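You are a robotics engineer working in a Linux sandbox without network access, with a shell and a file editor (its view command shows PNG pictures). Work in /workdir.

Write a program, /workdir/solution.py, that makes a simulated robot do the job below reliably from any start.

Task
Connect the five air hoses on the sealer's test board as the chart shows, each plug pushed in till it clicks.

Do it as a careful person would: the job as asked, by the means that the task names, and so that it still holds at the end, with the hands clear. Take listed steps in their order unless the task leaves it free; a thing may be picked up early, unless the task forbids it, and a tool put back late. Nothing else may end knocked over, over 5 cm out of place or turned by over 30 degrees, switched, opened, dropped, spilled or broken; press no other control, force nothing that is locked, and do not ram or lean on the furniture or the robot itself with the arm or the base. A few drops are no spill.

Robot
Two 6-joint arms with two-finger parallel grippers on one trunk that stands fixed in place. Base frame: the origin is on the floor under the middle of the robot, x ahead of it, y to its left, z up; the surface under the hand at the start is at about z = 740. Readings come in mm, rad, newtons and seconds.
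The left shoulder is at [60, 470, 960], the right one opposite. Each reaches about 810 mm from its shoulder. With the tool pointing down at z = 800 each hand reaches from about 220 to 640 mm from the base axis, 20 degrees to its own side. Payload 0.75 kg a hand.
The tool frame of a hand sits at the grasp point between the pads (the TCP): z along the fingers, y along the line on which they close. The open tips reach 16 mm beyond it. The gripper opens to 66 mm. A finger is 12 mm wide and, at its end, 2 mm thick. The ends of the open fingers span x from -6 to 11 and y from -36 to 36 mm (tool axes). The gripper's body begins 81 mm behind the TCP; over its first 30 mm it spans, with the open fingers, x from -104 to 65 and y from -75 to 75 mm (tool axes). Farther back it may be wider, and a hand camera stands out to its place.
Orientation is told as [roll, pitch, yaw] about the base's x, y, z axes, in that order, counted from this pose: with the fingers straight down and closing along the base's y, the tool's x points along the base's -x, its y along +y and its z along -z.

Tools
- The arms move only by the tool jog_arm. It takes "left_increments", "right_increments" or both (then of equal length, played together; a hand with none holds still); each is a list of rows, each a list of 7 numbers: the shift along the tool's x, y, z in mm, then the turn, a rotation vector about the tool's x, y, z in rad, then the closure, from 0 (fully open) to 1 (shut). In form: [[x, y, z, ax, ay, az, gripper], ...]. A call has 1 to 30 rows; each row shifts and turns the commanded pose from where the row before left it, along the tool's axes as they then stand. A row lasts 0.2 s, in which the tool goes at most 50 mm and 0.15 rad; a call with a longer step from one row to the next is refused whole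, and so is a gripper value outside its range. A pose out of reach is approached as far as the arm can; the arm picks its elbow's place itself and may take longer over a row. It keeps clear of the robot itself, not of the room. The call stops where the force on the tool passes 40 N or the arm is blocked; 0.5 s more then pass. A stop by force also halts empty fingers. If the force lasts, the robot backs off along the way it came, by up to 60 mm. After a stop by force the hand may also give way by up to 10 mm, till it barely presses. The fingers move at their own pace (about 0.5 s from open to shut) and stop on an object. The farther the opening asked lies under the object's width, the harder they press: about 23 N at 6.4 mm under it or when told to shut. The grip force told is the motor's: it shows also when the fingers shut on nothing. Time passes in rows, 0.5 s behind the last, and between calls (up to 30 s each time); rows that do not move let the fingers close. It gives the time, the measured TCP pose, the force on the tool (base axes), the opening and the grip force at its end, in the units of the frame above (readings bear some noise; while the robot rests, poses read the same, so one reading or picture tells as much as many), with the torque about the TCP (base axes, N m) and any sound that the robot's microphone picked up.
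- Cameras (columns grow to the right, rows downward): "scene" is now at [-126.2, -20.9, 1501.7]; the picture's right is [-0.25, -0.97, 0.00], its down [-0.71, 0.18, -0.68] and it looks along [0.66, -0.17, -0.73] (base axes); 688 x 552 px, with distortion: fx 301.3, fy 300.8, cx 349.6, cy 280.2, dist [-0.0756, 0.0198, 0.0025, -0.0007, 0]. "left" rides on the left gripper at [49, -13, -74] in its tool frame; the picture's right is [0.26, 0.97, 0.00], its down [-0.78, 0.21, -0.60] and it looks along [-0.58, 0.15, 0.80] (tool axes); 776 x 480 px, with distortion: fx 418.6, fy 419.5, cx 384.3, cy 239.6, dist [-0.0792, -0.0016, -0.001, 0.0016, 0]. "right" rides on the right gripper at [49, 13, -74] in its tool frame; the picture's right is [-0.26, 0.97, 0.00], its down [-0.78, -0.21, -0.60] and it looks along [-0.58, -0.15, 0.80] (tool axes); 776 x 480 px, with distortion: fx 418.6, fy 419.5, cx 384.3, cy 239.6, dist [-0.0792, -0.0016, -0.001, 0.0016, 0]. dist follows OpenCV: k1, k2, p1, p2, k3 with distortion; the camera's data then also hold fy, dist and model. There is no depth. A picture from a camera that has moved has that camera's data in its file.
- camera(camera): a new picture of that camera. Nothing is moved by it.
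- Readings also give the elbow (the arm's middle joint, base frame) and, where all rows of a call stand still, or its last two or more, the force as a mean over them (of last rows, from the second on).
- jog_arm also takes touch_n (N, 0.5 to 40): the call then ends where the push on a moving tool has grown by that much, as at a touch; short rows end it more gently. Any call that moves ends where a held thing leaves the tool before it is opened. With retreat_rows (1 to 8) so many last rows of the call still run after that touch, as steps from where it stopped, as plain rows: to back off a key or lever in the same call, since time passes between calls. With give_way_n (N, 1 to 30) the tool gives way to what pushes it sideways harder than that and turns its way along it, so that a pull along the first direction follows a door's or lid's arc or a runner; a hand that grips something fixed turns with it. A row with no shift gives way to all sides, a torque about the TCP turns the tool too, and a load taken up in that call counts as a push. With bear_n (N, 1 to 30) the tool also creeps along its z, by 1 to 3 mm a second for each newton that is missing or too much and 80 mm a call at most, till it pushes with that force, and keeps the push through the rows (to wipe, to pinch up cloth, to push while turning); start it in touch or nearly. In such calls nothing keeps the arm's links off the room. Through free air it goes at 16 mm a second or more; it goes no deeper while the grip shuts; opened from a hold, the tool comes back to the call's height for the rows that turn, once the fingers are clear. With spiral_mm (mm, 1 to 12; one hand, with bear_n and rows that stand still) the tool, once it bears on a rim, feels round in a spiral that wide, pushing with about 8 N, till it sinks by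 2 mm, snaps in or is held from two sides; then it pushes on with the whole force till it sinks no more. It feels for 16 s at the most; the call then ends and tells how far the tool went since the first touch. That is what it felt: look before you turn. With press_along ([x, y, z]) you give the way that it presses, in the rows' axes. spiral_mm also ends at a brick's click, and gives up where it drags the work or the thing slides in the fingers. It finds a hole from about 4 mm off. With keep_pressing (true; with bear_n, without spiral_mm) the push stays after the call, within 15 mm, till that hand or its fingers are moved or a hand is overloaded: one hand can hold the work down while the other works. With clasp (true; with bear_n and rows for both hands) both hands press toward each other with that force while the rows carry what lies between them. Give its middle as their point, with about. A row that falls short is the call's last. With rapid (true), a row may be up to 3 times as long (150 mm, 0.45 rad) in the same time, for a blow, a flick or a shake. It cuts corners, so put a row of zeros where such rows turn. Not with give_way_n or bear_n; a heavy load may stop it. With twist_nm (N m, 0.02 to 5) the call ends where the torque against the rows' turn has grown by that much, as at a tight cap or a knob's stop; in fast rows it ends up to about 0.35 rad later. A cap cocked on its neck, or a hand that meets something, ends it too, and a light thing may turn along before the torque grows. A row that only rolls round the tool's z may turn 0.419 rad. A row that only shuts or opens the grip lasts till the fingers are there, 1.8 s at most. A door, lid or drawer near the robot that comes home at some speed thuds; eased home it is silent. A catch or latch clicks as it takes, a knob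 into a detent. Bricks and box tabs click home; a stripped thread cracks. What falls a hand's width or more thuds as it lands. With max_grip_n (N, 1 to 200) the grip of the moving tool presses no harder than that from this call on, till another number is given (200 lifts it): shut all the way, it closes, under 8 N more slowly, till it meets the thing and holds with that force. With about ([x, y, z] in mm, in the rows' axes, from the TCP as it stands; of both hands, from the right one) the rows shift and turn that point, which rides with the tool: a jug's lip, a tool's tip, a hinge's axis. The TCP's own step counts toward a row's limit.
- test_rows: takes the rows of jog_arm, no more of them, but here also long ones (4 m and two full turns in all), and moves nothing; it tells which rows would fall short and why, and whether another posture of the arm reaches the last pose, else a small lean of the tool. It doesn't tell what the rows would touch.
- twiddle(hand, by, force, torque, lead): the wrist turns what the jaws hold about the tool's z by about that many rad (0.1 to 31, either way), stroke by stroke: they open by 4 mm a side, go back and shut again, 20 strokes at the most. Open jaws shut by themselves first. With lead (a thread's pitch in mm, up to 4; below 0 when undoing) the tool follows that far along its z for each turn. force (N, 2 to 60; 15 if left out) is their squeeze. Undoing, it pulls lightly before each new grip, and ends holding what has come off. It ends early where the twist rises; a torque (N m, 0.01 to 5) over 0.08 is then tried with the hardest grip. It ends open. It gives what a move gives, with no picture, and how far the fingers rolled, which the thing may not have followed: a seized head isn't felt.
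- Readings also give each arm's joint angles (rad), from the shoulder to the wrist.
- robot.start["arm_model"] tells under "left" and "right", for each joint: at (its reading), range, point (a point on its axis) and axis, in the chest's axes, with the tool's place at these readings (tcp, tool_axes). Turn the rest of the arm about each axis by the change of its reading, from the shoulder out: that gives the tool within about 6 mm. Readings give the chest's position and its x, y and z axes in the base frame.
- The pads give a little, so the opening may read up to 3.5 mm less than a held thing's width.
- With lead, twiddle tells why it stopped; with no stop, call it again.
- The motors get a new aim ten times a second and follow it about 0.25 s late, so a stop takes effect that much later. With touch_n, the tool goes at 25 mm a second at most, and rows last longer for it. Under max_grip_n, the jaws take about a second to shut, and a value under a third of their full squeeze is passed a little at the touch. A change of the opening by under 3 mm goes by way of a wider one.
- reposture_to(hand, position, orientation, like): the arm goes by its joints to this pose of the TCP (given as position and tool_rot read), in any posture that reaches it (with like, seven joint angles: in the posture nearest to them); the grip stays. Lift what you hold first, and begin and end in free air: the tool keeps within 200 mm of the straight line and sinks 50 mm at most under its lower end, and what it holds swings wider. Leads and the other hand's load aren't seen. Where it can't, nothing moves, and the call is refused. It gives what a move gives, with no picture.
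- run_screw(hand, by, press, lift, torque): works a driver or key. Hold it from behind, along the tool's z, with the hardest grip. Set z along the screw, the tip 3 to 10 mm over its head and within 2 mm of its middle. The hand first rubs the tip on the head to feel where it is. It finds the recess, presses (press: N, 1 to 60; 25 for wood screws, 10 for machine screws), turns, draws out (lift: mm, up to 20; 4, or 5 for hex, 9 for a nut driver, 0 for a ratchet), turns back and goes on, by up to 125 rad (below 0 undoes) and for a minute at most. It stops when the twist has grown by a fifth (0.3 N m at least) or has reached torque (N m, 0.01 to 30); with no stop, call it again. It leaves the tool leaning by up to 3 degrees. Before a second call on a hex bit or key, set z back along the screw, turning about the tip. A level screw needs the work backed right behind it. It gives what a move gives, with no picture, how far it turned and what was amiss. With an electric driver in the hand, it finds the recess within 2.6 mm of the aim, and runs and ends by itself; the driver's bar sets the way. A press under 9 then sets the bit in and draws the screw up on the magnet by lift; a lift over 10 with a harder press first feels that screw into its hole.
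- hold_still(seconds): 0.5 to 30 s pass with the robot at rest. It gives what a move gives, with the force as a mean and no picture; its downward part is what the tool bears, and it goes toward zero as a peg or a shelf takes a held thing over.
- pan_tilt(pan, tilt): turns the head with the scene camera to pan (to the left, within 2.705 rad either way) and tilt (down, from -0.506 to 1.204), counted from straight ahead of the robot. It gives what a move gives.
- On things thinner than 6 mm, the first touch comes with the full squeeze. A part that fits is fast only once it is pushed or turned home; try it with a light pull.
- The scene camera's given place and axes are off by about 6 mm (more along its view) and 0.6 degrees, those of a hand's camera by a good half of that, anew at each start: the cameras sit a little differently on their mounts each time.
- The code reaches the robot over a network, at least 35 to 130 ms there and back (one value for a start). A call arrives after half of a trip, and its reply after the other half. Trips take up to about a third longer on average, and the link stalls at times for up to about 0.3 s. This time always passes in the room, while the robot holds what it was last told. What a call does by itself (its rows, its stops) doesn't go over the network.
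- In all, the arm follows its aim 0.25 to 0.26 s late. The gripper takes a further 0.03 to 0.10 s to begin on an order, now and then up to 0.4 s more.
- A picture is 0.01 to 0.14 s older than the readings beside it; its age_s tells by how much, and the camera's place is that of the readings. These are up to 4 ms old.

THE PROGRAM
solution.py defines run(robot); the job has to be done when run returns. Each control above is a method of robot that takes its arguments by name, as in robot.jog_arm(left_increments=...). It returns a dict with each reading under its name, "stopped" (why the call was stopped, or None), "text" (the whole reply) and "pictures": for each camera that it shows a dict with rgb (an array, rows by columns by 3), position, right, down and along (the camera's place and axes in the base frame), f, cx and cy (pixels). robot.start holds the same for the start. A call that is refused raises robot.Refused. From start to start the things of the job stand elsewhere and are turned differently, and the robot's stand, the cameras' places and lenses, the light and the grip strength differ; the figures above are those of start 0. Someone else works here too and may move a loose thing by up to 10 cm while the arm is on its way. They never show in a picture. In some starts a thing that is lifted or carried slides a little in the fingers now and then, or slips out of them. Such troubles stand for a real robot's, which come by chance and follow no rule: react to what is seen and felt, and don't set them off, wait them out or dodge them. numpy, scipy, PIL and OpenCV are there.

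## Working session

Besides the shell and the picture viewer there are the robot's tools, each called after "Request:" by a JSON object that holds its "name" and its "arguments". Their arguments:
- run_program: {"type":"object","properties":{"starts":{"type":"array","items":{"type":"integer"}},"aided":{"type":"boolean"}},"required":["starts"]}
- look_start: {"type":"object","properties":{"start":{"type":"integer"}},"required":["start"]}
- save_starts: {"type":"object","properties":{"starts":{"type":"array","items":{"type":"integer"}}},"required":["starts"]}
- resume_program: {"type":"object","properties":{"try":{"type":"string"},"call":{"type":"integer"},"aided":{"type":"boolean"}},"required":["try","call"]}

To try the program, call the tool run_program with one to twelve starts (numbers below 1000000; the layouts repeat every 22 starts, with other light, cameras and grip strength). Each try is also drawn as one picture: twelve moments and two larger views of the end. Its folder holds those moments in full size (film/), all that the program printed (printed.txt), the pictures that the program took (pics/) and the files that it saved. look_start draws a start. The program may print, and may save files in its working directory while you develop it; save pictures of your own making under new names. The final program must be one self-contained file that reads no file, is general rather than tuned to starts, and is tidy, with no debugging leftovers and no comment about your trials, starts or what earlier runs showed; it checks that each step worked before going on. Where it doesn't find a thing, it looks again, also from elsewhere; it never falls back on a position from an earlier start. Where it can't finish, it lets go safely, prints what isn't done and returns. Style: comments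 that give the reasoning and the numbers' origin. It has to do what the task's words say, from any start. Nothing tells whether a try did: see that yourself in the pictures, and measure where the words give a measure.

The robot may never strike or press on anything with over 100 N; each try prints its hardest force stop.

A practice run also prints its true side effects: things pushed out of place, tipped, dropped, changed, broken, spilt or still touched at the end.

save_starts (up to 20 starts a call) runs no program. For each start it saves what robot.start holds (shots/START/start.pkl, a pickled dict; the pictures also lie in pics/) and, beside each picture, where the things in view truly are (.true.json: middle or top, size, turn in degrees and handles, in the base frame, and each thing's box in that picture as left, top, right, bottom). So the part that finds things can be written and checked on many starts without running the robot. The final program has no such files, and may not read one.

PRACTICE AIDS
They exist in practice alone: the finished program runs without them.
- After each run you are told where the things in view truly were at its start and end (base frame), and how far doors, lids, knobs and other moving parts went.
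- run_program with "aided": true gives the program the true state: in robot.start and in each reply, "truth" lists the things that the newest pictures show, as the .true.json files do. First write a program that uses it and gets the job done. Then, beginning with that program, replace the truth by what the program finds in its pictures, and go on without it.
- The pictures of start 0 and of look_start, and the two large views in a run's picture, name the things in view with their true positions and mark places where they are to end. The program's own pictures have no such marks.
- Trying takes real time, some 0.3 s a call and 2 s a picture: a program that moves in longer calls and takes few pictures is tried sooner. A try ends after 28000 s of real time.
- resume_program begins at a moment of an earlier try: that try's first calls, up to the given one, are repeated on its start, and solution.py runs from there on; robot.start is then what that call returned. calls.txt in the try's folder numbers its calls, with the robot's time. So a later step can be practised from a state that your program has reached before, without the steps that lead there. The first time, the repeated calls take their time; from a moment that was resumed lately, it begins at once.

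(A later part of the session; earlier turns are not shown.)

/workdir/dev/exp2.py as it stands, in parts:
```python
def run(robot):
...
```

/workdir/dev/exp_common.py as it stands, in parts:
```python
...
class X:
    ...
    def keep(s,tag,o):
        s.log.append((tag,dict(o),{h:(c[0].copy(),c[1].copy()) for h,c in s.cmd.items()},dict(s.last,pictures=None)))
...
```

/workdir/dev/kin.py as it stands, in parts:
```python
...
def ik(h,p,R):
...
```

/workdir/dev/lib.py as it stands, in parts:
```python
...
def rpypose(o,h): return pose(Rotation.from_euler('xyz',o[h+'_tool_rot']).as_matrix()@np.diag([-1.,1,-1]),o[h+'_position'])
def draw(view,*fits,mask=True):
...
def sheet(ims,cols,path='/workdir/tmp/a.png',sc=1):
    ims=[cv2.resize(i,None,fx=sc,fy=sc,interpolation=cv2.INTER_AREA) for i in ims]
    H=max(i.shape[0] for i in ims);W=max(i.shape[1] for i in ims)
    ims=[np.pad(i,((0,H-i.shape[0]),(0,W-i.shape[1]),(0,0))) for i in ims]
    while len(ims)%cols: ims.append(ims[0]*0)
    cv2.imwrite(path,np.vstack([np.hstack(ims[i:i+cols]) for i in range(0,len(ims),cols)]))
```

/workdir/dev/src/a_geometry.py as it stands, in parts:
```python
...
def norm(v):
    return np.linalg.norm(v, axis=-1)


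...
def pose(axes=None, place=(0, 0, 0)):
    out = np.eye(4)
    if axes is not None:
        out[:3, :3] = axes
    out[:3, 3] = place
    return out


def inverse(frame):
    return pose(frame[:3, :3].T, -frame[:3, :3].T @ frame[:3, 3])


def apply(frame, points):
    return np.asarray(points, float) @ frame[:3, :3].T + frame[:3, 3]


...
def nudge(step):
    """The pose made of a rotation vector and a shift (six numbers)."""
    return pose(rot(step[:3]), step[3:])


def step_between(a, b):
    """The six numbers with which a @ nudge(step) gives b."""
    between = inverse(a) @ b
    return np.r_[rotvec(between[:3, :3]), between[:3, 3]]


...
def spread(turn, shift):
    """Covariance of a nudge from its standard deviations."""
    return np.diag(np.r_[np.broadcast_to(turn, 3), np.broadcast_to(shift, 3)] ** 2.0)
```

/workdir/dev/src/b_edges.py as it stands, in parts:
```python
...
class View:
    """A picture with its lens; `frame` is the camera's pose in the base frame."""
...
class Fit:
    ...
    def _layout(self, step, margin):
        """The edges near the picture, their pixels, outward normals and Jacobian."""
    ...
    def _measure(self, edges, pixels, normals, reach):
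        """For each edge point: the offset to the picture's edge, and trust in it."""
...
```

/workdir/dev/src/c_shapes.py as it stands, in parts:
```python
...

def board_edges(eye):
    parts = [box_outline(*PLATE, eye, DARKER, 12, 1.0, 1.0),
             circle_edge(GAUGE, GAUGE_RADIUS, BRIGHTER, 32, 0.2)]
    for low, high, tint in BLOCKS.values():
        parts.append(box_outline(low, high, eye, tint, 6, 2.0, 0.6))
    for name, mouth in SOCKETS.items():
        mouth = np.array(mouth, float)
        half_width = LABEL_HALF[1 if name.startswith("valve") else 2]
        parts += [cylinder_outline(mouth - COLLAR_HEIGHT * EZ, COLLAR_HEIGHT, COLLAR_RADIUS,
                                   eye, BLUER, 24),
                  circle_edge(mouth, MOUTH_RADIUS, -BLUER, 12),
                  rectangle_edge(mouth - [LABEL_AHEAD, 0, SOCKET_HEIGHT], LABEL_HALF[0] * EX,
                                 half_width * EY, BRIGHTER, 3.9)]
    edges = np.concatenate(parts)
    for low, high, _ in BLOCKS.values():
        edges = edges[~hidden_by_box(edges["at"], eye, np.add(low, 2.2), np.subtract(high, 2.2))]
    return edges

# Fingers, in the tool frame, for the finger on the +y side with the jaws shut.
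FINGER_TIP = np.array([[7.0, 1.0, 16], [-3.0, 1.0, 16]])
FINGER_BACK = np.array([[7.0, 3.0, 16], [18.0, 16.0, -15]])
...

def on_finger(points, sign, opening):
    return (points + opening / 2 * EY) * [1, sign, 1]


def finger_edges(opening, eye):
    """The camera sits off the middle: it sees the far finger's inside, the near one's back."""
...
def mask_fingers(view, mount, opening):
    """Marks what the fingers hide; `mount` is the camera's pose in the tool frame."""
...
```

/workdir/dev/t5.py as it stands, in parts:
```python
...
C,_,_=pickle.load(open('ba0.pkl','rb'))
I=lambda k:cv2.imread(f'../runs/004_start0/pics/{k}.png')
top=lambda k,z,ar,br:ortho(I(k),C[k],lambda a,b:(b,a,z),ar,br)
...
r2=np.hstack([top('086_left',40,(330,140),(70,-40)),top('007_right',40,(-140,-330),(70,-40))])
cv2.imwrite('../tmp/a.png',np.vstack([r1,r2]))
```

```bash
cd /workdir/dev; python - <<'EOF'
s=open('src/c_shapes.py').read()
a=s.index('FINGER_TIP ='); b=s.index('def on_finger')
s=s[:a]+'''FINGER_TIP = np.array([[8.1, 0, 16], [-1.9, 0, 16]])
FINGER_BACK = np.array([[8.5, 0, 12.4], [11.9, 18.6, -15]])
FINGER_INSIDE = np.array([[8.1, 0, 16], [17.3, 2.8, -15]])
FINGER_FRONT = np.array([[-1.9, 0, 16], [-17.3, 4.1, -30]])
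FINGER_HULL = np.array([[8.1, 0, 16], [-1.9, 0, 16], [8.1, 2, 16], [-1.9, 2, 16],
                        [28, 5, -48], [-23, 5, -48], [22, 22, -34], [-18, 22, -34],
                        [28, 26, -48], [-23, 26, -48], [22, 6, -75], [-20, 6, -75],
                        [22, 26, -75], [-20, 26, -75]])


'''+s[b:]
open('src/c_shapes.py','w').write(s)
EOF
cat > t8.py <<'EOF'
from lib import *
B=pose(rot([0,0,0]),[535,-130,740]); out=[]; ims=[]
for s in (0,22):
    d=pickle.load(open(f'../shots/{s}/start.pkl','rb')); M={}
    for t,o,c,l in pickle.load(open(f'../runs/005_start{s}/log.pkl','rb')):
        if not t.startswith('pic') or 'scene' in t or 'plug' in t: continue
        h=t.split()[1]; v=View(o['pictures'][h]); w=l[h+'_gripper_width']
        m0=inverse(rpypose(d,h))@View(d['pictures'][h]).frame
        if 'home' in t:
            if w>60:
                f=Fit(v,lambda eye:finger_edges(w,eye),inverse(m0),spread(.25*DEG,3.5),np.eye(4)).run(); M[h]=inverse(f.frame); print(h,M[h][:3,3],f.share)
            continue
        mask_fingers(v,M[h],w); T=v.frame@inverse(m0); C=T@M[h]
        t0=time.time()
        f=Fit(v,board_edges,inverse(C)@B,spread(3*DEG,8),np.eye(4)).run()
        e=step_between(T,B@inverse(f.frame)@inverse(M[h]))
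        print(len(out),s,h,'%.2f %4.0f %.1fs'%(f.share,f.support,time.time()-t0),e[:3]/DEG,T[:3,:3]@e[3:],(T-rpypose(l,h))[:3,3])
        out.append((s,h,o['pictures'][h],l,c[h],T,M[h],f.frame,f.share)); ims.append(draw(v,f))
pickle.dump(out,open('/tmp/bdata.pkl','wb'))
sheet([ims[i] for i in (2,20,30,70)],2)
EOF
python t8.py | awk 'NR<4 || NR%2==0'
```

```text
left [ 48.66 -14.64 -73.54] 0.6484811309682627
right [ 44.5   11.27 -65.04] 0.6119596282644485
0 0 right 0.36  357 0.2s [-2.76  4.04 -4.34] [-5.02  4.13 -2.69] [ 0.24  0.64 -0.25]
1 0 right 0.47  438 0.2s [-0.35  3.59 -4.52] [6.02 1.24 0.43] [ 0.    0.49 -0.8 ]
3 0 right 0.49  426 0.2s [ 1.75  4.14 -3.08] [ 8.03  0.92 -0.75] [ 0.16  0.73 -0.85]
5 0 right 0.47  297 0.3s [ 2.47  2.21 -4.05] [6.87 3.03 1.08] [ 0.21  0.09 -0.72]
7 0 right 0.44  344 0.3s [ 1.22  0.68 -5.45] [2.65 4.09 2.57] [ 0.53  0.25 -0.6 ]
9 0 right 0.57  212 0.2s [ 1.49 -1.52 -4.18] [ 4.37  3.01 -0.86] [ 0.04 -0.17 -0.61]
11 0 right 0.57  180 0.2s [ 2.26 -1.84 -3.86] [ 6.73  4.28 -0.24] [-0.13 -0.47 -0.6 ]
13 0 right 0.49  230 0.2s [ 0.46 -2.77 -3.48] [11.42  8.39  6.93] [-0.14 -0.51 -0.05]
15 0 right 0.47  238 0.2s [-0.01 -2.78 -2.51] [8.93 8.6  7.8 ] [-0.21 -0.94 -0.47]
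17 0 right 0.45  292 0.2s [-0.88 -1.18 -5.37] [ 4.17 15.37  9.3 ] [ 0.28 -0.25 -0.49]
19 0 right 0.47  183 0.2s [-0.67 -2.82 -2.29] [10.96  7.82  8.56] [-0.52 -0.9  -1.3 ]
21 0 left 0.34  342 0.2s [3.1  2.07 1.13] [-0.2  -4.37 -1.05] [ 2.37  0.16 -2.26]
23 0 left 0.37  271 0.2s [2.54 2.41 1.28] [-0.08 -3.59 -5.34] [ 2.64 -0.26 -1.72]
25 0 left 0.37  263 0.2s [1.34 3.41 1.87] [ 4.1  -5.39  0.58] [ 1.32  0.78 -2.17]
27 0 left 0.38  250 0.3s [-0.78  1.78  2.98] [ 2.72  0.48 -3.47] [ 1.71 -0.23 -0.29]
29 0 left 0.40  206 0.3s [0.82 3.04 2.14] [ 7.9  -0.25 -1.  ] [ 1.16  0.28 -1.48]
31 0 left 0.53  223 0.2s [-2.41  1.16  2.5 ] [ 2.33 -1.3  -4.38] [ 1.24  0.3  -0.6 ]
33 0 left 0.44  273 0.3s [-0.07  2.41  2.27] [10.78  0.66  1.46] [ 1.19 -0.02 -0.74]
35 0 left 0.54  160 0.2s [-2.59 -0.03  2.97] [ 2.28 -3.06 -4.09] [ 0.89  0.37 -0.65]
37 0 left 0.44  155 0.2s [-1.59 -1.77  3.46] [ 3.77 -4.04 -3.82] [-0.61  0.36 -1.85]
39 0 left 0.51  185 0.2s [-1.38 -1.96  3.05] [ 4.02 -4.12 -2.2 ] [-0.79  0.23 -1.81]
left [ 45.2   -9.65 -71.39] 0.7080489993372319
41 22 right 0.37  357 0.2s [-3.09  4.28 -3.61] [-3.84  5.43 -2.71] [ 0.1  -0.11 -0.54]
43 22 right 0.48  408 0.2s [ 0.08  4.11 -3.34] [ 3.04  2.22 -3.17] [-0.19  0.36 -0.6 ]
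45 22 right 0.57  296 0.2s [ 3.44  2.55 -1.01] [ 8.53  2.67 -0.18] [-0.3  -0.21 -0.5 ]
47 22 right 0.62  358 0.2s [ 3.84  1.06 -2.68] [8.44 8.36 5.39] [ 0.   -0.23 -0.36]
49 22 right 0.57  202 0.2s [ 3.28 -0.33 -2.88] [11.31  3.6   1.7 ] [ 0.03  0.01 -0.86]
51 22 right 0.61  216 0.2s [ 2.86 -2.27 -1.33] [ 5.25  0.76 -6.78] [ 0.38  0.4  -0.4 ]
53 22 right 0.64  300 0.2s [ 1.42 -1.95 -2.04] [9.69 2.06 0.77] [ 0.35  0.04 -0.53]
55 22 right 0.42  252 0.2s [-0.54 -1.53 -4.64] [ 3.25 14.39  6.59] [ 0.17  0.54 -0.22]
57 22 right 0.56  264 0.2s [-0.57 -1.68 -3.46] [9.34 7.82 7.66] [ 0.12 -0.03 -0.2 ]
59 22 right 0.45  346 0.2s [-2.46 -0.27 -4.52] [ 1.69 16.86 10.26] [ 0.08  0.1  -0.12]
61 22 right 0.55  183 0.3s [ 3.72 -2.19  0.18] [ 4.09  4.59 -6.05] [-1.21 -0.54 -1.28]
63 22 left 0.46  490 0.2s [ 3.09  2.28 -0.08] [0.87 4.79 0.23] [ 1.81  0.99 -1.57]
65 22 left 0.34  309 0.2s [2.34 2.83 0.78] [-4.53 -0.03  1.93] [ 1.23  1.09 -1.48]
67 22 left 0.45  433 0.2s [1.04 3.56 0.51] [5.53 2.11 4.72] [ 1.03  1.18 -1.05]
69 22 left 0.42  363 0.3s [0.7  2.77 1.31] [5.79 0.35 7.19] [ 0.78  0.77 -0.43]
71 22 left 0.38  186 0.3s [-1.2   1.68  1.07] [1.13 0.61 2.22] [ 0.36  0.94 -1.34]
73 22 left 0.51  196 0.2s [-1.    1.03  1.62] [2.37 2.32 6.28] [ 0.36  0.68 -0.66]
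75 22 left 0.40  274 0.2s [-0.21  2.41  1.38] [ 2.3  -1.34  5.75] [ 0.7   0.89 -1.24]
77 22 left 0.36  262 0.3s [-0.08 -0.29  1.63] [ 1.39 -2.12  7.52] [-0.19  0.4  -2.  ]
79 22 left 0.40  259 0.2s [-0.66  1.7   1.76] [ 3.68 -3.6  10.77] [-0.52  0.02 -1.82]
81 22 left 0.45  176 0.2s [-0.18 -2.77  1.42] [ 0.05 -5.25  1.81] [-0.64 -0.6  -1.14]
```

View /workdir/tmp/a.png

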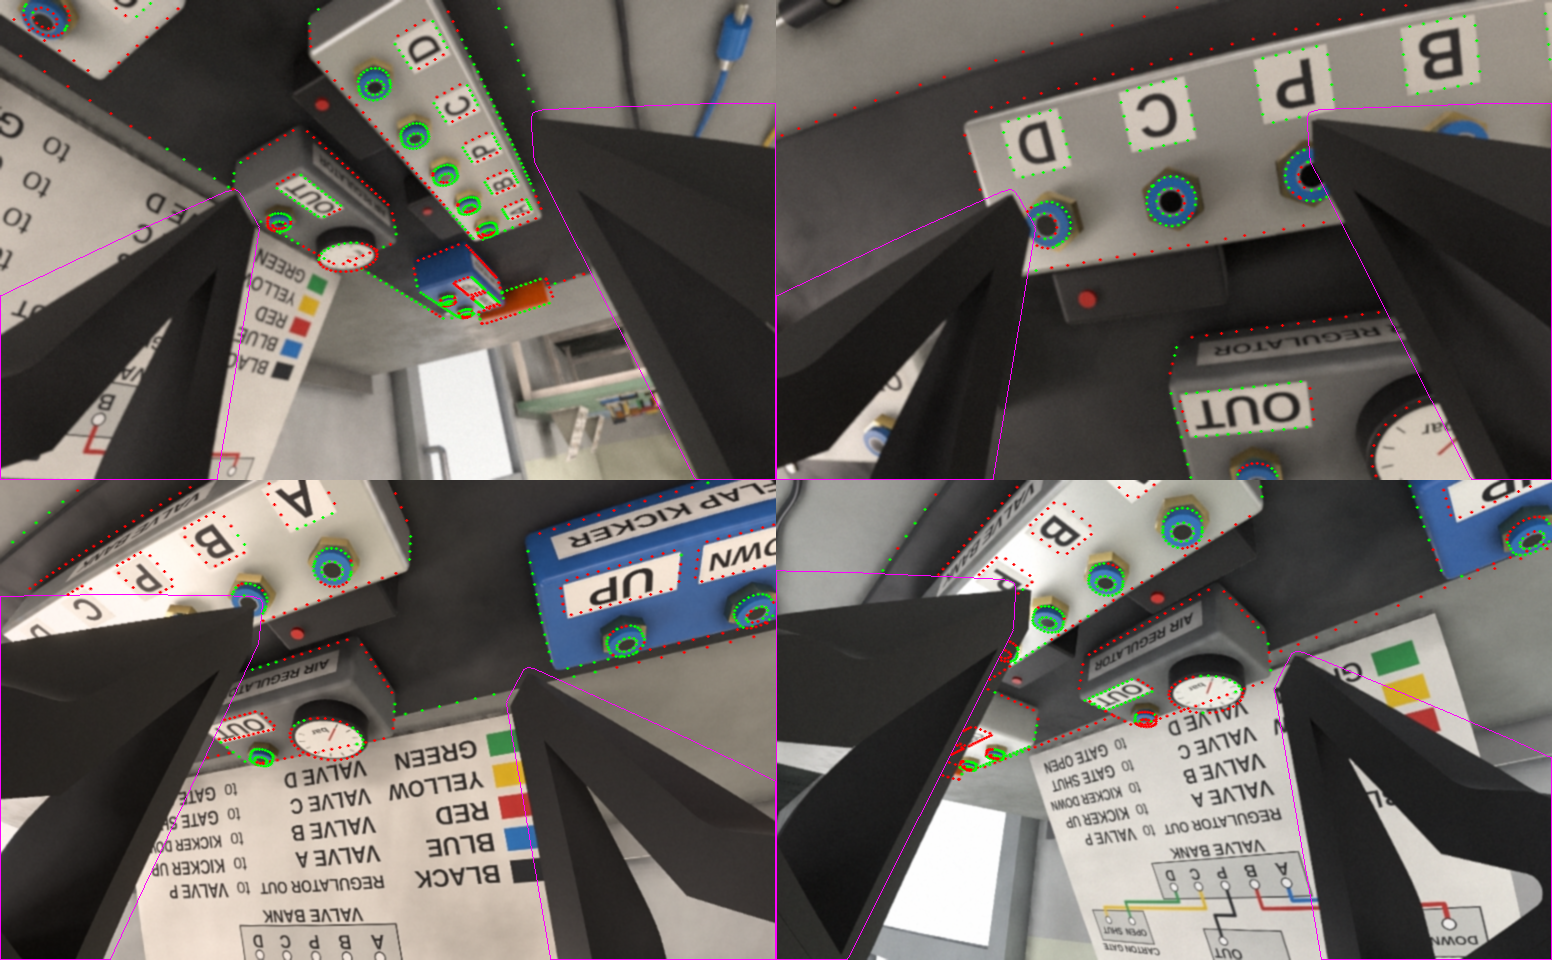

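```bash
cd /workdir/dev; cat > t9.py <<'EOF'
import lib
from lib import *
D=pickle.load(open('/tmp/bdata.pkl','rb'))
P=dict(px0=-99,px1=99,py=340,pz=8,vx0=-77,vx1=-21,vy=105,rx0=24,rx1=80,ry=55,rz=40,kx0=-1,kx1=55,ky0=150,ky1=260,kz=40,a0=-48,a1=42,ay0=300,ay1=308,az0=10,az1=40,b0=-8,b1=62,bz0=10,bz1=40,
 ox=64,oy=-30,sx=37.5,sy0=180,sy1=230,cr=7,ch=4,mr=4,sh=9,la=25,l0=9,l1=10,l2=22,gx=52,gy=27,gz=54,gr=20.5,pb=0,asym=0)
names=list(P); x=np.array([P[k] for k in names],float)+np.random.default_rng(0).uniform(.01,.03,len(P)); x0=x.copy()
def setp(x):
    class p: pass
    for k,v in zip(names,x): setattr(p,k,v)
    lib.PLATE=(np.array([p.px0,-p.py,p.pb]),np.array([p.px1,p.py,p.pz]))
    lib.BLOCKS={'v':((p.vx0,-p.vy,p.pz),(p.vx1,p.vy,38),BRIGHTER),'r':((p.rx0,-p.ry,p.pz),(p.rx1,p.ry,p.rz),BRIGHTER),'k':((p.kx0,p.ky0,p.pz),(p.kx1,p.ky1,p.kz),BLUER),'g':((p.kx0,-p.ky1+p.asym,p.pz),(p.kx1,-p.ky0+p.asym,p.kz),BRIGHTER),
     'a':((p.a0,p.ay0,p.az0),(p.a1,p.ay1,p.az1),REDDER),'b':((p.b0,-p.ay1,p.bz0),(p.b1,-p.ay0,p.bz1),REDDER)}
    lib.SOCKETS={'valve %d'%i:(-37,40*i,38+p.sh) for i in range(-2,3)}|{'o':(p.ox,p.oy,p.rz+p.sh)}|{str(i):(p.sx,y,p.kz+p.sh) for i,y in enumerate((p.sy0,p.sy1,-p.sy0+p.asym,-p.sy1+p.asym))}
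    lib.COLLAR_RADIUS,lib.COLLAR_HEIGHT,lib.MOUTH_RADIUS,lib.SOCKET_HEIGHT=p.cr,p.ch,p.mr,p.sh
    lib.LABEL_AHEAD,lib.LABEL_HALF=p.la,(p.l0,p.l1,p.l2); lib.GAUGE=np.array([p.gx,p.gy,p.gz]); lib.GAUGE_RADIUS=p.gr
V=[];F=[]
for s,h,pic,l,c,T,M,f,sh in D:
    v=View(pic); mask_fingers(v,M,66); V.append(v); F.append(f)
for it,reach in enumerate((5,4,4,3,3,2,2)):
    H=np.eye(len(x))/25; g=(x0-x)/25; keep=[]; allr=[]
    for v,fr in zip(V,F):
        setp(x); f=Fit(v,board_edges,fr,np.eye(6),np.eye(4)); z=np.zeros(6)
        e,p,n,J,sl=f._layout(z,0); off,tr,shn=f._measure(e,p,n,reach)
        A=np.einsum('nu,nuk->nk',n,J); Bm=np.zeros((len(p),len(x)))
        for i in range(len(x)):
            setp(x+1e-4*np.eye(len(x))[i]); p2=f._layout(z,0)[1]
            if len(p2)==len(p): Bm[:,i]=np.sum((p2-p)*n,1)/1e-4
        w=tr/sl**2/(1+(off/(.4*reach+sl))**2)**2; allr+=list(off[tr>.5])
        AA=np.linalg.inv((A.T*w)@A); AB=(A.T*w)@Bm; ga=(A.T*w)@off
        H+=(Bm.T*w)@Bm-AB.T@AA@AB; g+=(Bm.T*w)@off-AB.T@AA@ga; keep.append((AA,AB,ga))
    dx=np.linalg.solve(H,g); x=x+dx
    F=[nudge(AA@(ga-AB@dx))@fr for fr,(AA,AB,ga) in zip(F,keep)]
    print(it,np.median(np.abs(allr)))
print({k:round(float(v),2) for k,v in zip(names,x)})
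pickle.dump(F,open('/tmp/bF.pkl','wb'))
EOF
time python t9.py
```

```text
0 0.7824935432647242
1 0.4592766527342813
2 0.3082444876000252
3 0.25349699667639297
4 0.23851062544239438
5 0.22663370926043347
6 0.21963063220292198
{'px0': -96.78, 'px1': 106.68, 'py': 343.87, 'pz': 8.29, 'vx0': -74.79, 'vx1': -19.55, 'vy': 104.67, 'rx0': 25.42, 'rx1': 80.21, 'ry': 54.86, 'rz': 44.09, 'kx0': -0.02, 'kx1': 55.32, 'ky0': 150.26, 'ky1': 259.78, 'kz': 44.07, 'a0': -41.82, 'a1': 43.67, 'ay0': 300.04, 'ay1': 308.26, 'az0': 11.05, 'az1': 40.63, 'b0': -6.84, 'b1': 62.56, 'bz0': 11.25, 'bz1': 40.41, 'ox': 63.01, 'oy': -30.05, 'sx': 37.98, 'sy0': 180.05, 'sy1': 230.09, 'cr': 6.9, 'ch': 3.68, 'mr': 3.96, 'sh': 8.09, 'la': 24.97, 'l0': 9.13, 'l1': 10.05, 'l2': 21.12, 'gx': 53.09, 'gy': 26.98, 'gz': 55.83, 'gr': 19.11, 'pb': 0.06, 'asym': 0.04}
real	2m49.015s
user	3m38.723s
sys	0m0.586s
```

```bash
cd /workdir/dev; python - <<'EOF'
s=open('src/c_shapes.py').read()
a=s.index('PLATE ='); b=s.index('def board_edges')
s=s[:a]+'''PLATE = ((-97, -344, 0), (106.5, 344, 8))
BLOCKS = {  # low corner, high corner, colour against the plate
    "valve bank": ((-74.7, -104.8, 8), (-19.5, 104.8, 38), BRIGHTER),
    "regulator": ((25.5, -55, 8), (80.3, 55, 44), BRIGHTER),
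    "kicker": ((0.3, 150.2, 8), (55.4, 259.8, 44), BLUER),
    "gate": ((0.3, -259.8, 8), (55.4, -150.2, 44), BRIGHTER),
    "kicker paddle": ((-42, 300, 11), (43.5, 308.2, 40.6), REDDER),
    "gate paddle": ((-7, -308.2, 11), (62.7, -300, 40.6), REDDER),
}
SOCKETS = {  # the middle of each mouth
    "valve A": (-37, 80, 46), "valve B": (-37, 40, 46), "valve P": (-37, 0, 46),
    "valve C": (-37, -40, 46), "valve D": (-37, -80, 46), "regulator OUT": (63, -30, 52),
    "kicker UP": (38, 180, 52), "kicker DOWN": (38, 230, 52),
    "gate OPEN": (38, -180, 52), "gate SHUT": (38, -230, 52),
}
COLLAR_RADIUS, COLLAR_HEIGHT, MOUTH_RADIUS, SOCKET_HEIGHT = 6.9, 3.7, 3.95, 8.0
LABEL_AHEAD, LABEL_HALF = 25.0, (9.1, 10.05, 21.1)
GAUGE, GAUGE_RADIUS = np.array([53.0, 27, 55.9]), 19.1


'''+s[b:]
open('src/c_shapes.py','w').write(s)
EOF
python t8.py | awk 'NR%12==3'
cat > src/d_kinematics.py <<'EOF'

# ---------------------------------------------------------------------------
# The arms.  Link lengths and joint ranges are those of robot.start["arm_model"].
# ---------------------------------------------------------------------------

SIDES = {"left": -1, "right": 1}   # the sense of waist, forearm roll and wrist roll
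SHOULDERS = {"left": np.array([60.0, 470, 960]), "right": np.array([60.0, -470, 960])}
UPPER_ARM, FOREARM, HAND = np.array([59.5, 0, 300]), 300.0, 199.8
TOOL_AXES = np.array([[0, 0, 1.0], [0, 1, 0], [-1, 0, 0]])
DOWN = np.diag([-1.0, 1, -1])


def forward(side, joints):
    """The tool's pose, and a point on each joint's axis with that axis."""
    sense = SIDES[side]
    own_axes = (sense * EZ, EY, EY, sense * EX, EY, sense * EX)
    links = (0 * EX, UPPER_ARM, FOREARM * EX, 0 * EX, 0 * EX, HAND * EX)
    axes, place, points, directions = np.eye(3), SHOULDERS[side], [], []
    for axis, link, angle in zip(own_axes, links, joints - np.array([0, 0, np.pi / 2, 0, 0, 0])):
        points.append(place)
        directions.append(axes @ axis)
        axes = axes @ rot(axis * angle)
        place = place + axes @ link
    return pose(axes @ TOOL_AXES, place), np.array(points), np.array(directions)


def gravity_moments(tool, points, directions):
    """Each joint's load (N m) from rough masses at the elbow, forearm and hand."""
    masses = ((points[2], 0.6, 2), (0.4 * points[2] + 0.6 * points[3], 0.7, 3),
              (apply(tool, [-10, 0, -110]), 0.7, 6))
    moments = np.zeros(6)
    for place, mass, carriers in masses:
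        levers = np.cross(place - points[:carriers], -EZ * mass * 9.81e-3)
        moments[:carriers] += np.sum(levers * directions[:carriers], 1)
    return moments

EOF
cat > t10.py <<'EOF'
from lib import *
from scipy.optimize import least_squares
D=pickle.load(open('/tmp/bdata.pkl','rb'))
for mode in ('off','off+sag','off+sag+sign','off+sag+mount','off+sag+sign+mount'):
  print(mode)
  for s in (0,22):
    for h in ('right','left'):
        E=[d for d in D if d[0]==s and d[1]==h]
        Q=[np.delete(d[3][h+'_joint angles'],2) for d in E]; G=[gravity_moments(*forward(h,q)) for q in Q]
        sig=np.r_[[.05]*6,[.01 if 'sag' in mode else 1e-6]*3,[.05 if 'sag' in mode else 1e-6]*3,[.01 if 'sign' in mode else 1e-6]*6,[.01 if 'mount' in mode else 1e-6]*3,[3 if 'mount' in mode else 1e-6]*3,.03,10,10]
        def err(p):
            p=p*sig; B=pose(rot(EZ*p[24]),[535+p[25],-130+p[26],740])
            return np.array([step_between(forward(h,q+p[:6]+p[6:12]*g+p[12:18]*np.tanh(g/.05))[0]@d[6]@nudge(p[18:24]),B@inverse(d[7])) for d,q,g in zip(E,Q,G)])
        r=least_squares(lambda p:np.r_[(err(p)/[.003,.003,.003,.7,.7,.7]).ravel(),p],np.zeros(27),loss='soft_l1')
        e=err(r.x); p=r.x*sig
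        print(' ',s,h,'rms',e[:,:3].std(0)/DEG,e[:,3:].std(0),'off',p[:6]/DEG,'B',p[24:]/[DEG,1,1])
        if mode.endswith('sign+mount') or mode=='off+sag': print('      sag',p[6:12]/DEG,'sign',p[12:18]/DEG,'mount',p[18:21]/DEG,p[21:24])
print(np.array(G).min(0),np.array(G).max(0))
EOF
python t10.py
```

```text
0 0 right 0.49  480 0.2s [-0.5   2.74 -5.82] [-9.13  3.77 -7.1 ] [ 0.24  0.64 -0.25]
12 0 right 0.78  374 0.2s [ 1.46 -4.47 -3.04] [ 2.85  5.65 -0.66] [-0.1  -0.27 -0.99]
24 0 left 0.51  391 0.2s [0.55 1.79 3.51] [-1.62 -3.66 -4.14] [ 1.78  0.24 -1.35]
36 0 left 0.71  532 0.3s [-1.05 -1.17  3.4 ] [ 6.8  -2.95  1.83] [ 0.53  0.58 -1.56]
46 22 right 0.75  489 0.2s [ 4.53  1.6  -3.25] [ 3.68  4.06 -0.01] [-0.07  0.07 -0.19]
58 22 right 0.77  454 0.2s [-1.71 -2.84 -4.64] [-1.12 14.01  4.48] [ 0.25  0.1  -0.69]
70 22 left 0.62  394 0.2s [-1.22  1.19  2.32] [-2.46  1.68  1.38] [ 0.83  0.79 -0.97]
off
  0 right rms [0.21 0.17 0.14] [0.99 0.72 0.42] off [ 1.61  0.1   0.09 -4.91 -1.58 -0.9 ] B [ 0.38  1.72 -2.42]
  0 left rms [0.06 0.06 0.09] [0.45 0.46 0.4 ] off [ 0.2   0.31 -0.07 -2.21  0.99 -1.38] B [ 0.17 -3.9   4.62]
  22 right rms [0.1  0.16 0.12] [0.72 0.55 0.44] off [ 1.55  0.09  0.2  -4.67 -1.55 -0.27] B [ 0.31  0.7  -2.86]
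  22 left rms [0.06 0.07 0.08] [2.76 1.67 1.56] off [ 0.52 -0.68  0.83 -2.11  0.98 -0.43] B [ 0.   -2.15  3.62]
off+sag
  0 right rms [0.21 0.17 0.14] [1.04 0.71 0.4 ] off [ 1.6   0.32 -0.6  -4.91 -1.59 -0.93] B [ 0.4   1.85 -2.4 ]
      sag [ 0.   -0.03  0.21  0.02 -0.01  0.68] sign [-0.  0. -0. -0. -0.  0.] mount [-0. -0. -0.] [ 0. -0. -0.]
  0 left rms [0.05 0.06 0.09] [0.48 0.4  0.39] off [ 0.2   0.52 -0.79 -2.21  0.96 -1.39] B [ 0.17 -3.96  4.72]
      sag [ 0.   -0.03  0.24  0.    0.03 -0.22] sign [-0. -0.  0.  0.  0. -0.] mount [-0.  0.  0.] [ 0. -0.  0.]
  22 right rms [0.11 0.17 0.12] [0.72 0.6  0.42] off [ 1.55 -0.12 -0.08 -4.71 -1.58 -0.26] B [ 0.31  0.41 -3.09]
      sag [0.   0.02 0.12 0.42 0.05 0.44] sign [-0. -0.  0. -0. -0.  0.] mount [-0. -0. -0.] [0. 0. 0.]
  22 left rms [0.12 0.13 0.17] [2.42 1.21 1.51] off [ 0.54 -1.33  2.64 -2.14  0.87 -0.4 ] B [ 0.04 -1.99  3.25]
      sag [-0.    0.1  -0.63  0.6   1.44  0.62] sign [ 0.  0.  0.  0. -0.  0.] mount [ 0. -0. -0.] [ 0.  0. -0.]
off+sag+sign
  0 right rms [0.21 0.17 0.14] [1.03 0.7  0.42] off [ 1.6   0.32 -0.57 -4.91 -1.59 -0.93] B [ 0.4   1.85 -2.39]
  0 left rms [0.05 0.06 0.08] [0.48 0.4  0.39] off [ 0.2   0.5  -0.77 -2.22  0.96 -1.39] B [ 0.17 -3.97  4.74]
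  22 right rms [0.11 0.17 0.12] [0.72 0.6  0.44] off [ 1.55 -0.13 -0.1  -4.73 -1.59 -0.26] B [ 0.31  0.38 -3.12]
  22 left rms [0.11 0.13 0.18] [2.4  1.21 1.5 ] off [ 0.53 -1.3   2.62 -2.16  0.88 -0.41] B [ 0.03 -1.95  3.2 ]
off+sag+mount
  0 right rms [0.11 0.13 0.09] [0.36 0.59 0.37] off [ 1.6   0.02  0.06 -4.62 -1.64 -0.72] B [ 0.13  0.44 -2.32]
  0 left rms [0.06 0.06 0.08] [0.33 0.39 0.19] off [ 0.27  0.16 -0.24 -2.17  0.97 -1.29] B [ 0.22 -4.05  4.69]
  22 right rms [0.08 0.11 0.09] [0.43 0.55 0.47] off [ 1.59  0.04  0.04 -4.6  -1.68 -0.05] B [ 0.13  0.59 -2.19]
  22 left rms [0.05 0.06 0.07] [0.37 0.43 0.24] off [ 0.28  0.2  -0.11 -2.13  0.93 -0.4 ] B [ 0.18 -3.94  4.77]
off+sag+sign+mount
  0 right rms [0.11 0.13 0.09] [0.36 0.59 0.38] off [ 1.6   0.01  0.06 -4.61 -1.64 -0.72] B [ 0.13  0.42 -2.33]
      sag [-0.   -0.    0.06 -0.29 -0.12 -0.08] sign [ 0.    0.    0.    0.06 -0.02 -0.05] mount [-0.31 -0.29 -0.27] [ 0.42 -1.09 -0.82]
  0 left rms [0.05 0.05 0.07] [0.34 0.4  0.19] off [ 0.28  0.13 -0.2  -2.19  0.98 -1.28] B [ 0.23 -4.06  4.67]
      sag [-0.   -0.    0.08 -0.36  0.11  0.01] sign [-0.    0.01 -0.01  0.1  -0.    0.01] mount [0.03 0.1  0.12] [ 0.52 -0.93  0.77]
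  22 right rms [0.08 0.11 0.09] [0.42 0.55 0.47] off [ 1.59  0.03  0.03 -4.59 -1.68 -0.04] B [ 0.12  0.57 -2.19]
      sag [-0.    0.    0.07 -0.34  0.14 -0.02] sign [ 0.    0.    0.    0.07 -0.05 -0.02] mount [ 0.01 -0.31 -0.25] [ 0.64 -0.13 -0.18]
  22 left rms [0.05 0.06 0.07] [0.37 0.43 0.24] off [ 0.29  0.17 -0.1  -2.13  0.93 -0.39] B [ 0.19 -3.98  4.78]
      sag [-0.   -0.01  0.06 -0.27 -0.02 -0.04] sign [-0.    0.01 -0.    0.05  0.02 -0.03] mount [ 0.11 -0.04  0.04] [-1.42  1.24 -7.  ]
[ 0.    6.41  2.96 -0.4  -0.09 -0.02] [0.   9.13 3.56 0.44 0.37 0.02]
```

```bash
cd /workdir/dev; cat > t11.py <<'EOF'
from lib import *
import kin
np.set_printoptions(precision=1)
rows=[]
for run in ('004_start0','005_start0','005_start22'):
    L=pickle.load(open(f'../runs/{run}/log.pkl','rb')); prev={}
    for i,(t,o,c,l) in enumerate(L):
        if t!='move': continue
        for h in SIDES:
            T=rpypose(o,h); qr=np.array(o[h+'_joint angles'])
            a=kin.ik(h,*c[h]); b=kin.ik(h,T[:3,3],T[:3,:3])
            if not a or not b: continue
            qc=np.delete(min(a,key=lambda q:norm(q-qr)),2); qm=np.delete(min(b,key=lambda q:norm(q-qr)),2)
            if h in prev and norm(qc-prev[h][0])>1e-6:
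                rows.append((run,h,qc-qm,qc-prev[h][0],gravity_moments(*forward(h,qm))))
                if run[:3]=='004' and norm(qc-prev[h][0])<.03 and i%2==0: print(1e3*(qc-qm),'dcmd',1e3*(qc-prev[h][0]),'dmeas',1e3*(qm-prev[h][1]))
            prev[h]=(qc,qm)
for run in ('005_start0','005_start22'):
  for h in SIDES:
    E=np.array([r[2] for r in rows if r[:2]==(run,h)])*1e3; Dq=np.array([r[3] for r in rows if r[:2]==(run,h)])
    print(run,h,' | '.join('%.1f(%.1f) %.1f(%.1f)'%(np.median(E[Dq[:,j]>.03,j]),E[Dq[:,j]>.03,j].std(),np.median(E[Dq[:,j]<-.03,j]),E[Dq[:,j]<-.03,j].std()) for j in range(6)))
im=np.full((600,1500,3),255,np.uint8)
for j,k in ((1,0),(2,1),(4,2)):
    g=np.array([r[4][j] for r in rows]); 
    for r in rows:
        if abs(r[3][j])>.03: cv2.circle(im,(int(k*500+20+460*(r[4][j]-g.min())/np.ptp(g)),int(300-r[2][j]*1e4)),3,(0,0,255) if r[3][j]>0 else (255,0,0),-1 if r[1]=='left' else 1)
    cv2.putText(im,'j%d %.1f..%.1f'%(j,g.min(),g.max()),(k*500+20,20),0,.5,(0,0,0))
for y in range(0,600,100): cv2.line(im,(0,y),(1500,y),(200,200,200))
cv2.imwrite('../tmp/a.png',im)
EOF
python t11.py
```

```text
[ -1.8 -21.5   5.4  -8.    0.6   7.1] dcmd [-1.9  1.4 -3.1 -2.4 -1.9  0.9] dmeas [-0.9 -0.4  0.2 -6.5 -0.8  3.7]
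[ -4.6 -17.9  -0.6 -10.2  -1.9   8.4] dcmd [-1.9  1.4 -3.1 -2.4 -1.9  1. ] dmeas [-1.2 -0.5 -0.1 -1.8 -0.8  0.8]
[ -2.1 -14.1  -1.2  -5.    6.8   5.1] dcmd [-1.8  1.4 -3.1 -2.4 -1.9  1. ] dmeas [-2.3 -0.4 -2.8 -2.9 -8.5  1.4]
[  0.5 -16.4   5.9  -6.1  10.5   7. ] dcmd [ 1.9 -1.4  3.1  2.4  1.9 -1. ] dmeas [ 1.  -0.6 -0.7  6.  -0.8 -3.9]
[  3.6 -19.2   8.8  -5.3  13.7   6.9] dcmd [ 1.9 -1.4  3.1  2.4  1.9 -1. ] dmeas [ 1.2 -0.1  2.9  6.3 -0.7 -4.5]
[  5.7 -21.5   9.    2.1  16.3   1.1] dcmd [ 1.9 -1.4  3.1  2.4  1.9 -0.9] dmeas [-0.  -0.3  3.6 -1.1  1.2  1.4]
[  9.5 -23.2  11.4  11.9  17.7  -4.3] dcmd [ 1.9 -1.4  3.   2.4  1.9 -0.9] dmeas [-0.7 -0.2  2.3 -6.1  2.6  4.2]
[  3.1 -16.4   1.8  -2.   13.8   4.1] dcmd [ 2.3  1.2 -2.5  4.7 -1.  -3.1] dmeas [-0.1 -0.5 -0.8  0.5 -1.3 -0.7]
[  6.2 -13.3  -2.    1.   11.4   1.9] dcmd [ 2.3  1.2 -2.5  4.7 -1.  -3.1] dmeas [ 1.1 -0.7 -1.8  6.8 -1.9 -4.7]
[  4.2 -11.   -0.2  -0.6  10.3   2.3] dcmd [ 2.3  1.2 -2.6  4.7 -0.9 -3.2] dmeas [ 2.6  0.8 -5.   4.  -0.8 -3.3]
[ -1.  -13.3   5.3 -12.3  10.4   9.9] dcmd [-2.3 -1.2  2.6 -4.7  0.9  3.2] dmeas [-0.2 -0.5 -0.3  0.1 -0.7 -0.3]
[ -3.5 -13.8   8.9 -12.7  13.4  14. ] dcmd [-2.3 -1.2  2.5 -4.7  1.   3.1] dmeas [-2.3 -0.2 -0.2 -7.1 -1.   3.4]
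[ -3.5 -15.7  12.9 -11.6  15.7  13.3] dcmd [-2.3 -1.2  2.5 -4.7  1.   3.1] dmeas [ 0.4 -0.3  0.7  2.8  0.6 -2.8]
[ -3.5 -18.   10.7 -10.5  15.3  11.8] dcmd [-2.3 -1.2  2.5 -4.7  1.   3.1] dmeas [-1.8 -0.3  5.1 -4.9  2.3  4. ]
[  3.4 -17.    2.9  -2.9   8.1   4.1] dcmd [ 0.  -3.   0.1  1.5 -2.8 -1.7] dmeas [ 1.3  0.4 -0.   5.4  2.9 -4. ]
[  3.1 -21.9   3.7  -2.9   8.1   3.4] dcmd [ 0.  -3.   0.1  1.5 -2.8 -1.7] dmeas [ 0.  -0.1  0.1  0.9 -2.  -0.8]
[  2.7 -25.1   5.6  -2.9   6.7   3. ] dcmd [ 0.  -3.   0.1  1.6 -2.8 -1.8] dmeas [-1.1 -2.2 -0.8 -5.3 -1.4  3.6]
[  2.4 -18.7   4.8  -5.7  10.2   6.1] dcmd [ 0.   3.  -0.1 -1.5  2.8  1.8] dmeas [ 0.2 -0.2 -0.2  0.6 -0.4 -0.5]
[  2.6 -11.    4.3  -0.9  17.8   6.6] dcmd [ 0.   3.  -0.1 -1.5  2.8  1.7] dmeas [-0.3 -0.4 -0.5 -3.6 -1.2  1.9]
[ 2.4 -4.9  3.4 -2.4 15.7  6.9] dcmd [ 0.   3.  -0.1 -1.5  2.8  1.7] dmeas [-0.8  0.6  0.5 -5.9  4.7  5.4]
[ 1.5  2.1  2.2 -7.2 14.1  9.4] dcmd [ 0.   3.  -0.1 -1.4  2.8  1.6] dmeas [-0.9 -1.1  1.  -4.2  3.6  5.2]
005_start0 left 5.3(2.3) 1.6(3.2) | 15.1(6.8) -26.9(9.4) | 6.4(10.4) -16.9(12.5) | -1.4(7.1) -14.9(9.6) | 12.9(7.1) -8.6(6.0) | 7.1(9.4) 0.0(9.4)
005_start0 right 2.6(13.1) -2.4(19.1) | 10.3(30.3) -32.5(34.7) | 12.7(28.9) -11.0(50.9) | 3.6(132.2) -8.1(15.7) | 7.4(53.1) -11.7(37.9) | 3.8(46.4) -7.4(154.8)
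005_start22 left 4.4(1.7) -2.1(2.1) | 15.1(5.5) -24.9(7.2) | 4.0(6.0) -11.7(9.6) | 1.8(8.4) -11.5(10.3) | 9.0(8.1) -7.8(5.3) | 5.5(8.0) 4.1(7.1)
005_start22 right 3.2(15.1) -3.2(17.7) | 7.7(30.7) -32.4(35.7) | 9.2(28.1) -8.1(49.5) | 2.4(117.8) -6.8(12.1) | 6.8(50.9) -8.8(37.2) | 5.3(40.3) -3.8(139.5)
```

View /workdir/tmp/a.png

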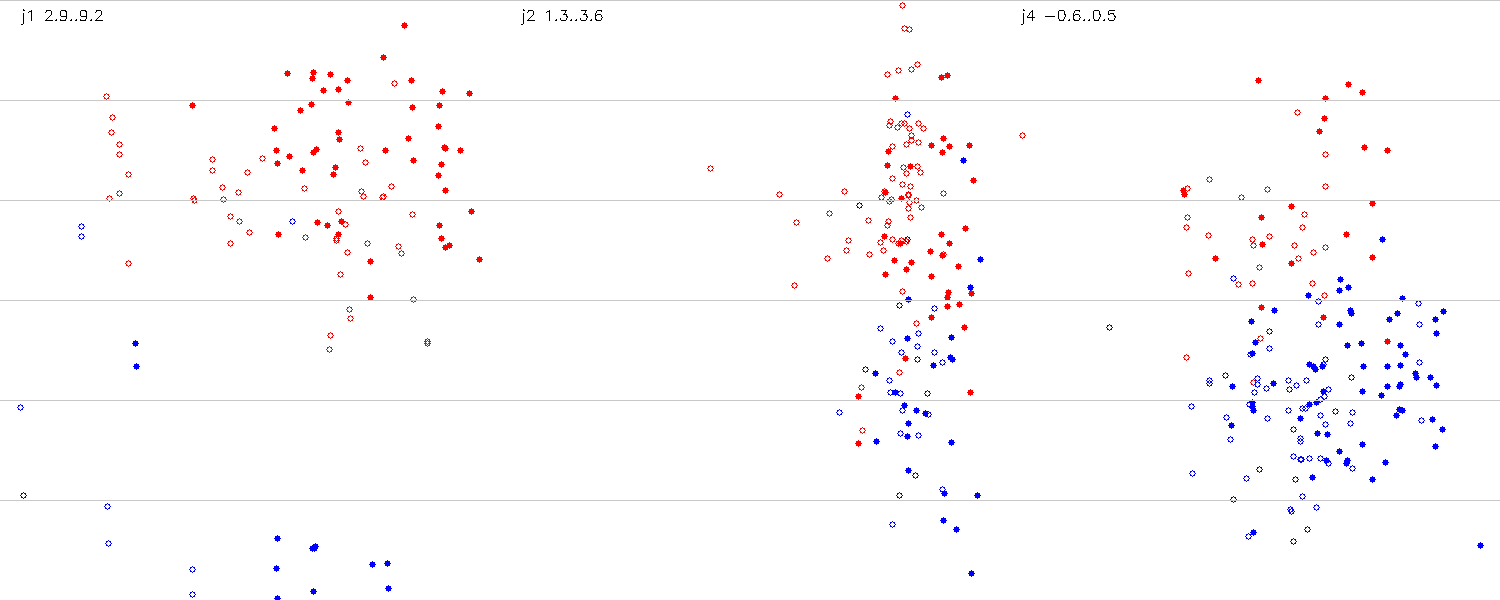

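```bash
cd /workdir/dev; cat > t12.py <<'EOF'
from lib import *
import kin
from scipy.optimize import least_squares
for run in ('004_start0','005_start0','005_start22'):
    L=pickle.load(open(f'../runs/{run}/log.pkl','rb'))
    for h in SIDES:
        E=[];Tq=[];G=[];prev=None;N=[]
        for i,(t,o,c,l) in enumerate(L):
            if t!='move': continue
            T=rpypose(o,h); qr=np.array(o[h+'_joint angles'])
            a=kin.ik(h,*c[h])
            if not a: continue
            qc=np.delete(min(a,key=lambda q:norm(q-qr)),2); q=np.delete(qr,2)
            if prev is not None and norm(qc-prev)<1e-6: continue
            prev=qc
            if abs(qc-q).max()>.06: print('   off',c[h][0],qc,q,o['text'].split('\n')[0][:200],o['stopped']); continue
            F,P,A=forward(h,q); tau=np.cross(A,F[:3,3]-P)@o[h+'_force']*1e-3+A@o[h+'_moment']
            E.append(qc-q);Tq.append(tau);G.append(gravity_moments(F,P,A));N.append(step_between(F,T))
        E=np.array(E);Tq=np.array(Tq);G=np.array(G)
        if len(E)<10: continue
        out=[]
        for j in range(6):
            A=np.c_[E[:,j],np.ones(len(E))]; k=np.linalg.lstsq(A,Tq[:,j],rcond=None)[0]; out.append('%.1f %.2f (%.2f)'%(*k,np.std(A@k-Tq[:,j])))
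        print(run,h,' | '.join(out)); print('    fk-reading',np.std(N,0)*[1e3,1e3,1e3,1,1,1],np.mean(N,0)[3:])
EOF
python t12.py
```

```text
004_start0 right -41.1 0.12 (0.28) | -38.1 0.62 (0.57) | -103.2 0.87 (0.82) | 1.5 0.01 (0.08) | -26.0 0.02 (0.56) | 0.0 0.00 (0.03)
    fk-reading [0.88 1.06 0.88 0.35 0.26 0.24] [-0.02  0.09 -0.03]
005_start0 left -36.9 0.08 (0.61) | -10.6 -0.33 (0.94) | -81.4 -0.33 (1.13) | 0.9 -0.00 (0.17) | 49.4 0.30 (0.94) | 0.2 -0.00 (0.03)
    fk-reading [1.   0.91 1.05 0.32 0.33 0.24] [-0.13 -0.02 -0.06]
   off [ 400. -250.  900.] [0.57 0.27 1.77 0.   1.11 0.57] [ 0.61  0.2   1.89 -0.07  0.99  0.65] time_s: 65.1 None
   off [ 283. -204.  850.] [0.61 0.09 2.38 1.02 0.55 1.32] [0.66 0.09 2.46 1.22 0.41 1.09] time_s: 68.5 None
   off [ 283. -204.  800.] [0.61 0.26 2.4  1.34 0.48 0.96] [0.66 0.25 2.47 1.69 0.38 0.57] time_s: 69.6 None
   off [ 283. -204.  775.] [0.61 0.36 2.4  1.52 0.46 0.76] [0.66 0.35 2.47 1.91 0.4  0.34] time_s: 70.5 None
   off [ 283. -204.  900.] [ 0.61 -0.05  2.33  0.8   0.67  1.59] [ 0.68 -0.09  2.44  0.87  0.49  1.51] time_s: 72.1 None
   off [ 330. -520. 1000.] [-0.14  0.03  1.8  -0.06  1.74 -0.14] [-0.17 -0.13  1.97 -0.04  1.61 -0.17] time_s: 75.5 None
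005_start0 right 6.1 0.10 (0.33) | -3.1 -0.28 (0.77) | -94.9 0.46 (0.98) | -3.1 -0.02 (0.17) | 60.6 0.50 (0.85) | -0.3 -0.00 (0.03)
    fk-reading [0.99 0.96 1.   0.31 0.28 0.36] [-0.12  0.03 -0.1 ]
005_start22 left -18.5 -0.02 (0.56) | -20.7 -0.23 (0.77) | -114.7 -0.18 (0.95) | 2.1 -0.00 (0.19) | 46.7 0.25 (0.97) | 0.3 0.00 (0.02)
    fk-reading [1.12 1.23 1.18 0.33 0.3  0.32] [-0.08 -0.   -0.04]
   off [ 400. -250.  900.] [0.57 0.27 1.77 0.   1.11 0.57] [ 0.62  0.2   1.88 -0.07  1.    0.66] time_s: 70.1 None
   off [ 283. -204.  850.] [0.61 0.09 2.38 1.02 0.55 1.32] [0.67 0.09 2.46 1.2  0.41 1.11] time_s: 73.5 None
   off [ 283. -204.  800.] [0.61 0.26 2.4  1.34 0.48 0.96] [0.66 0.24 2.47 1.66 0.38 0.61] time_s: 74.7 None
   off [ 283. -204.  775.] [0.61 0.36 2.4  1.52 0.46 0.76] [0.65 0.34 2.46 1.86 0.4  0.39] time_s: 75.7 None
   off [ 283. -204.  900.] [ 0.61 -0.05  2.33  0.8   0.67  1.59] [ 0.69 -0.09  2.44  0.85  0.5   1.52] time_s: 77.5 None
   off [ 330. -520. 1000.] [-0.14  0.03  1.8  -0.06  1.74 -0.14] [-0.16 -0.13  1.97 -0.04  1.62 -0.15] time_s: 80.9 None
005_start22 right 3.9 0.03 (0.36) | -7.3 -0.21 (0.75) | -90.3 0.34 (1.07) | 4.0 -0.03 (0.14) | 62.3 0.43 (0.84) | 0.5 -0.00 (0.02)
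    fk-reading [1.17 0.93 0.98 0.32 0.28 0.33] [-0.17 -0.01 -0.05]
```

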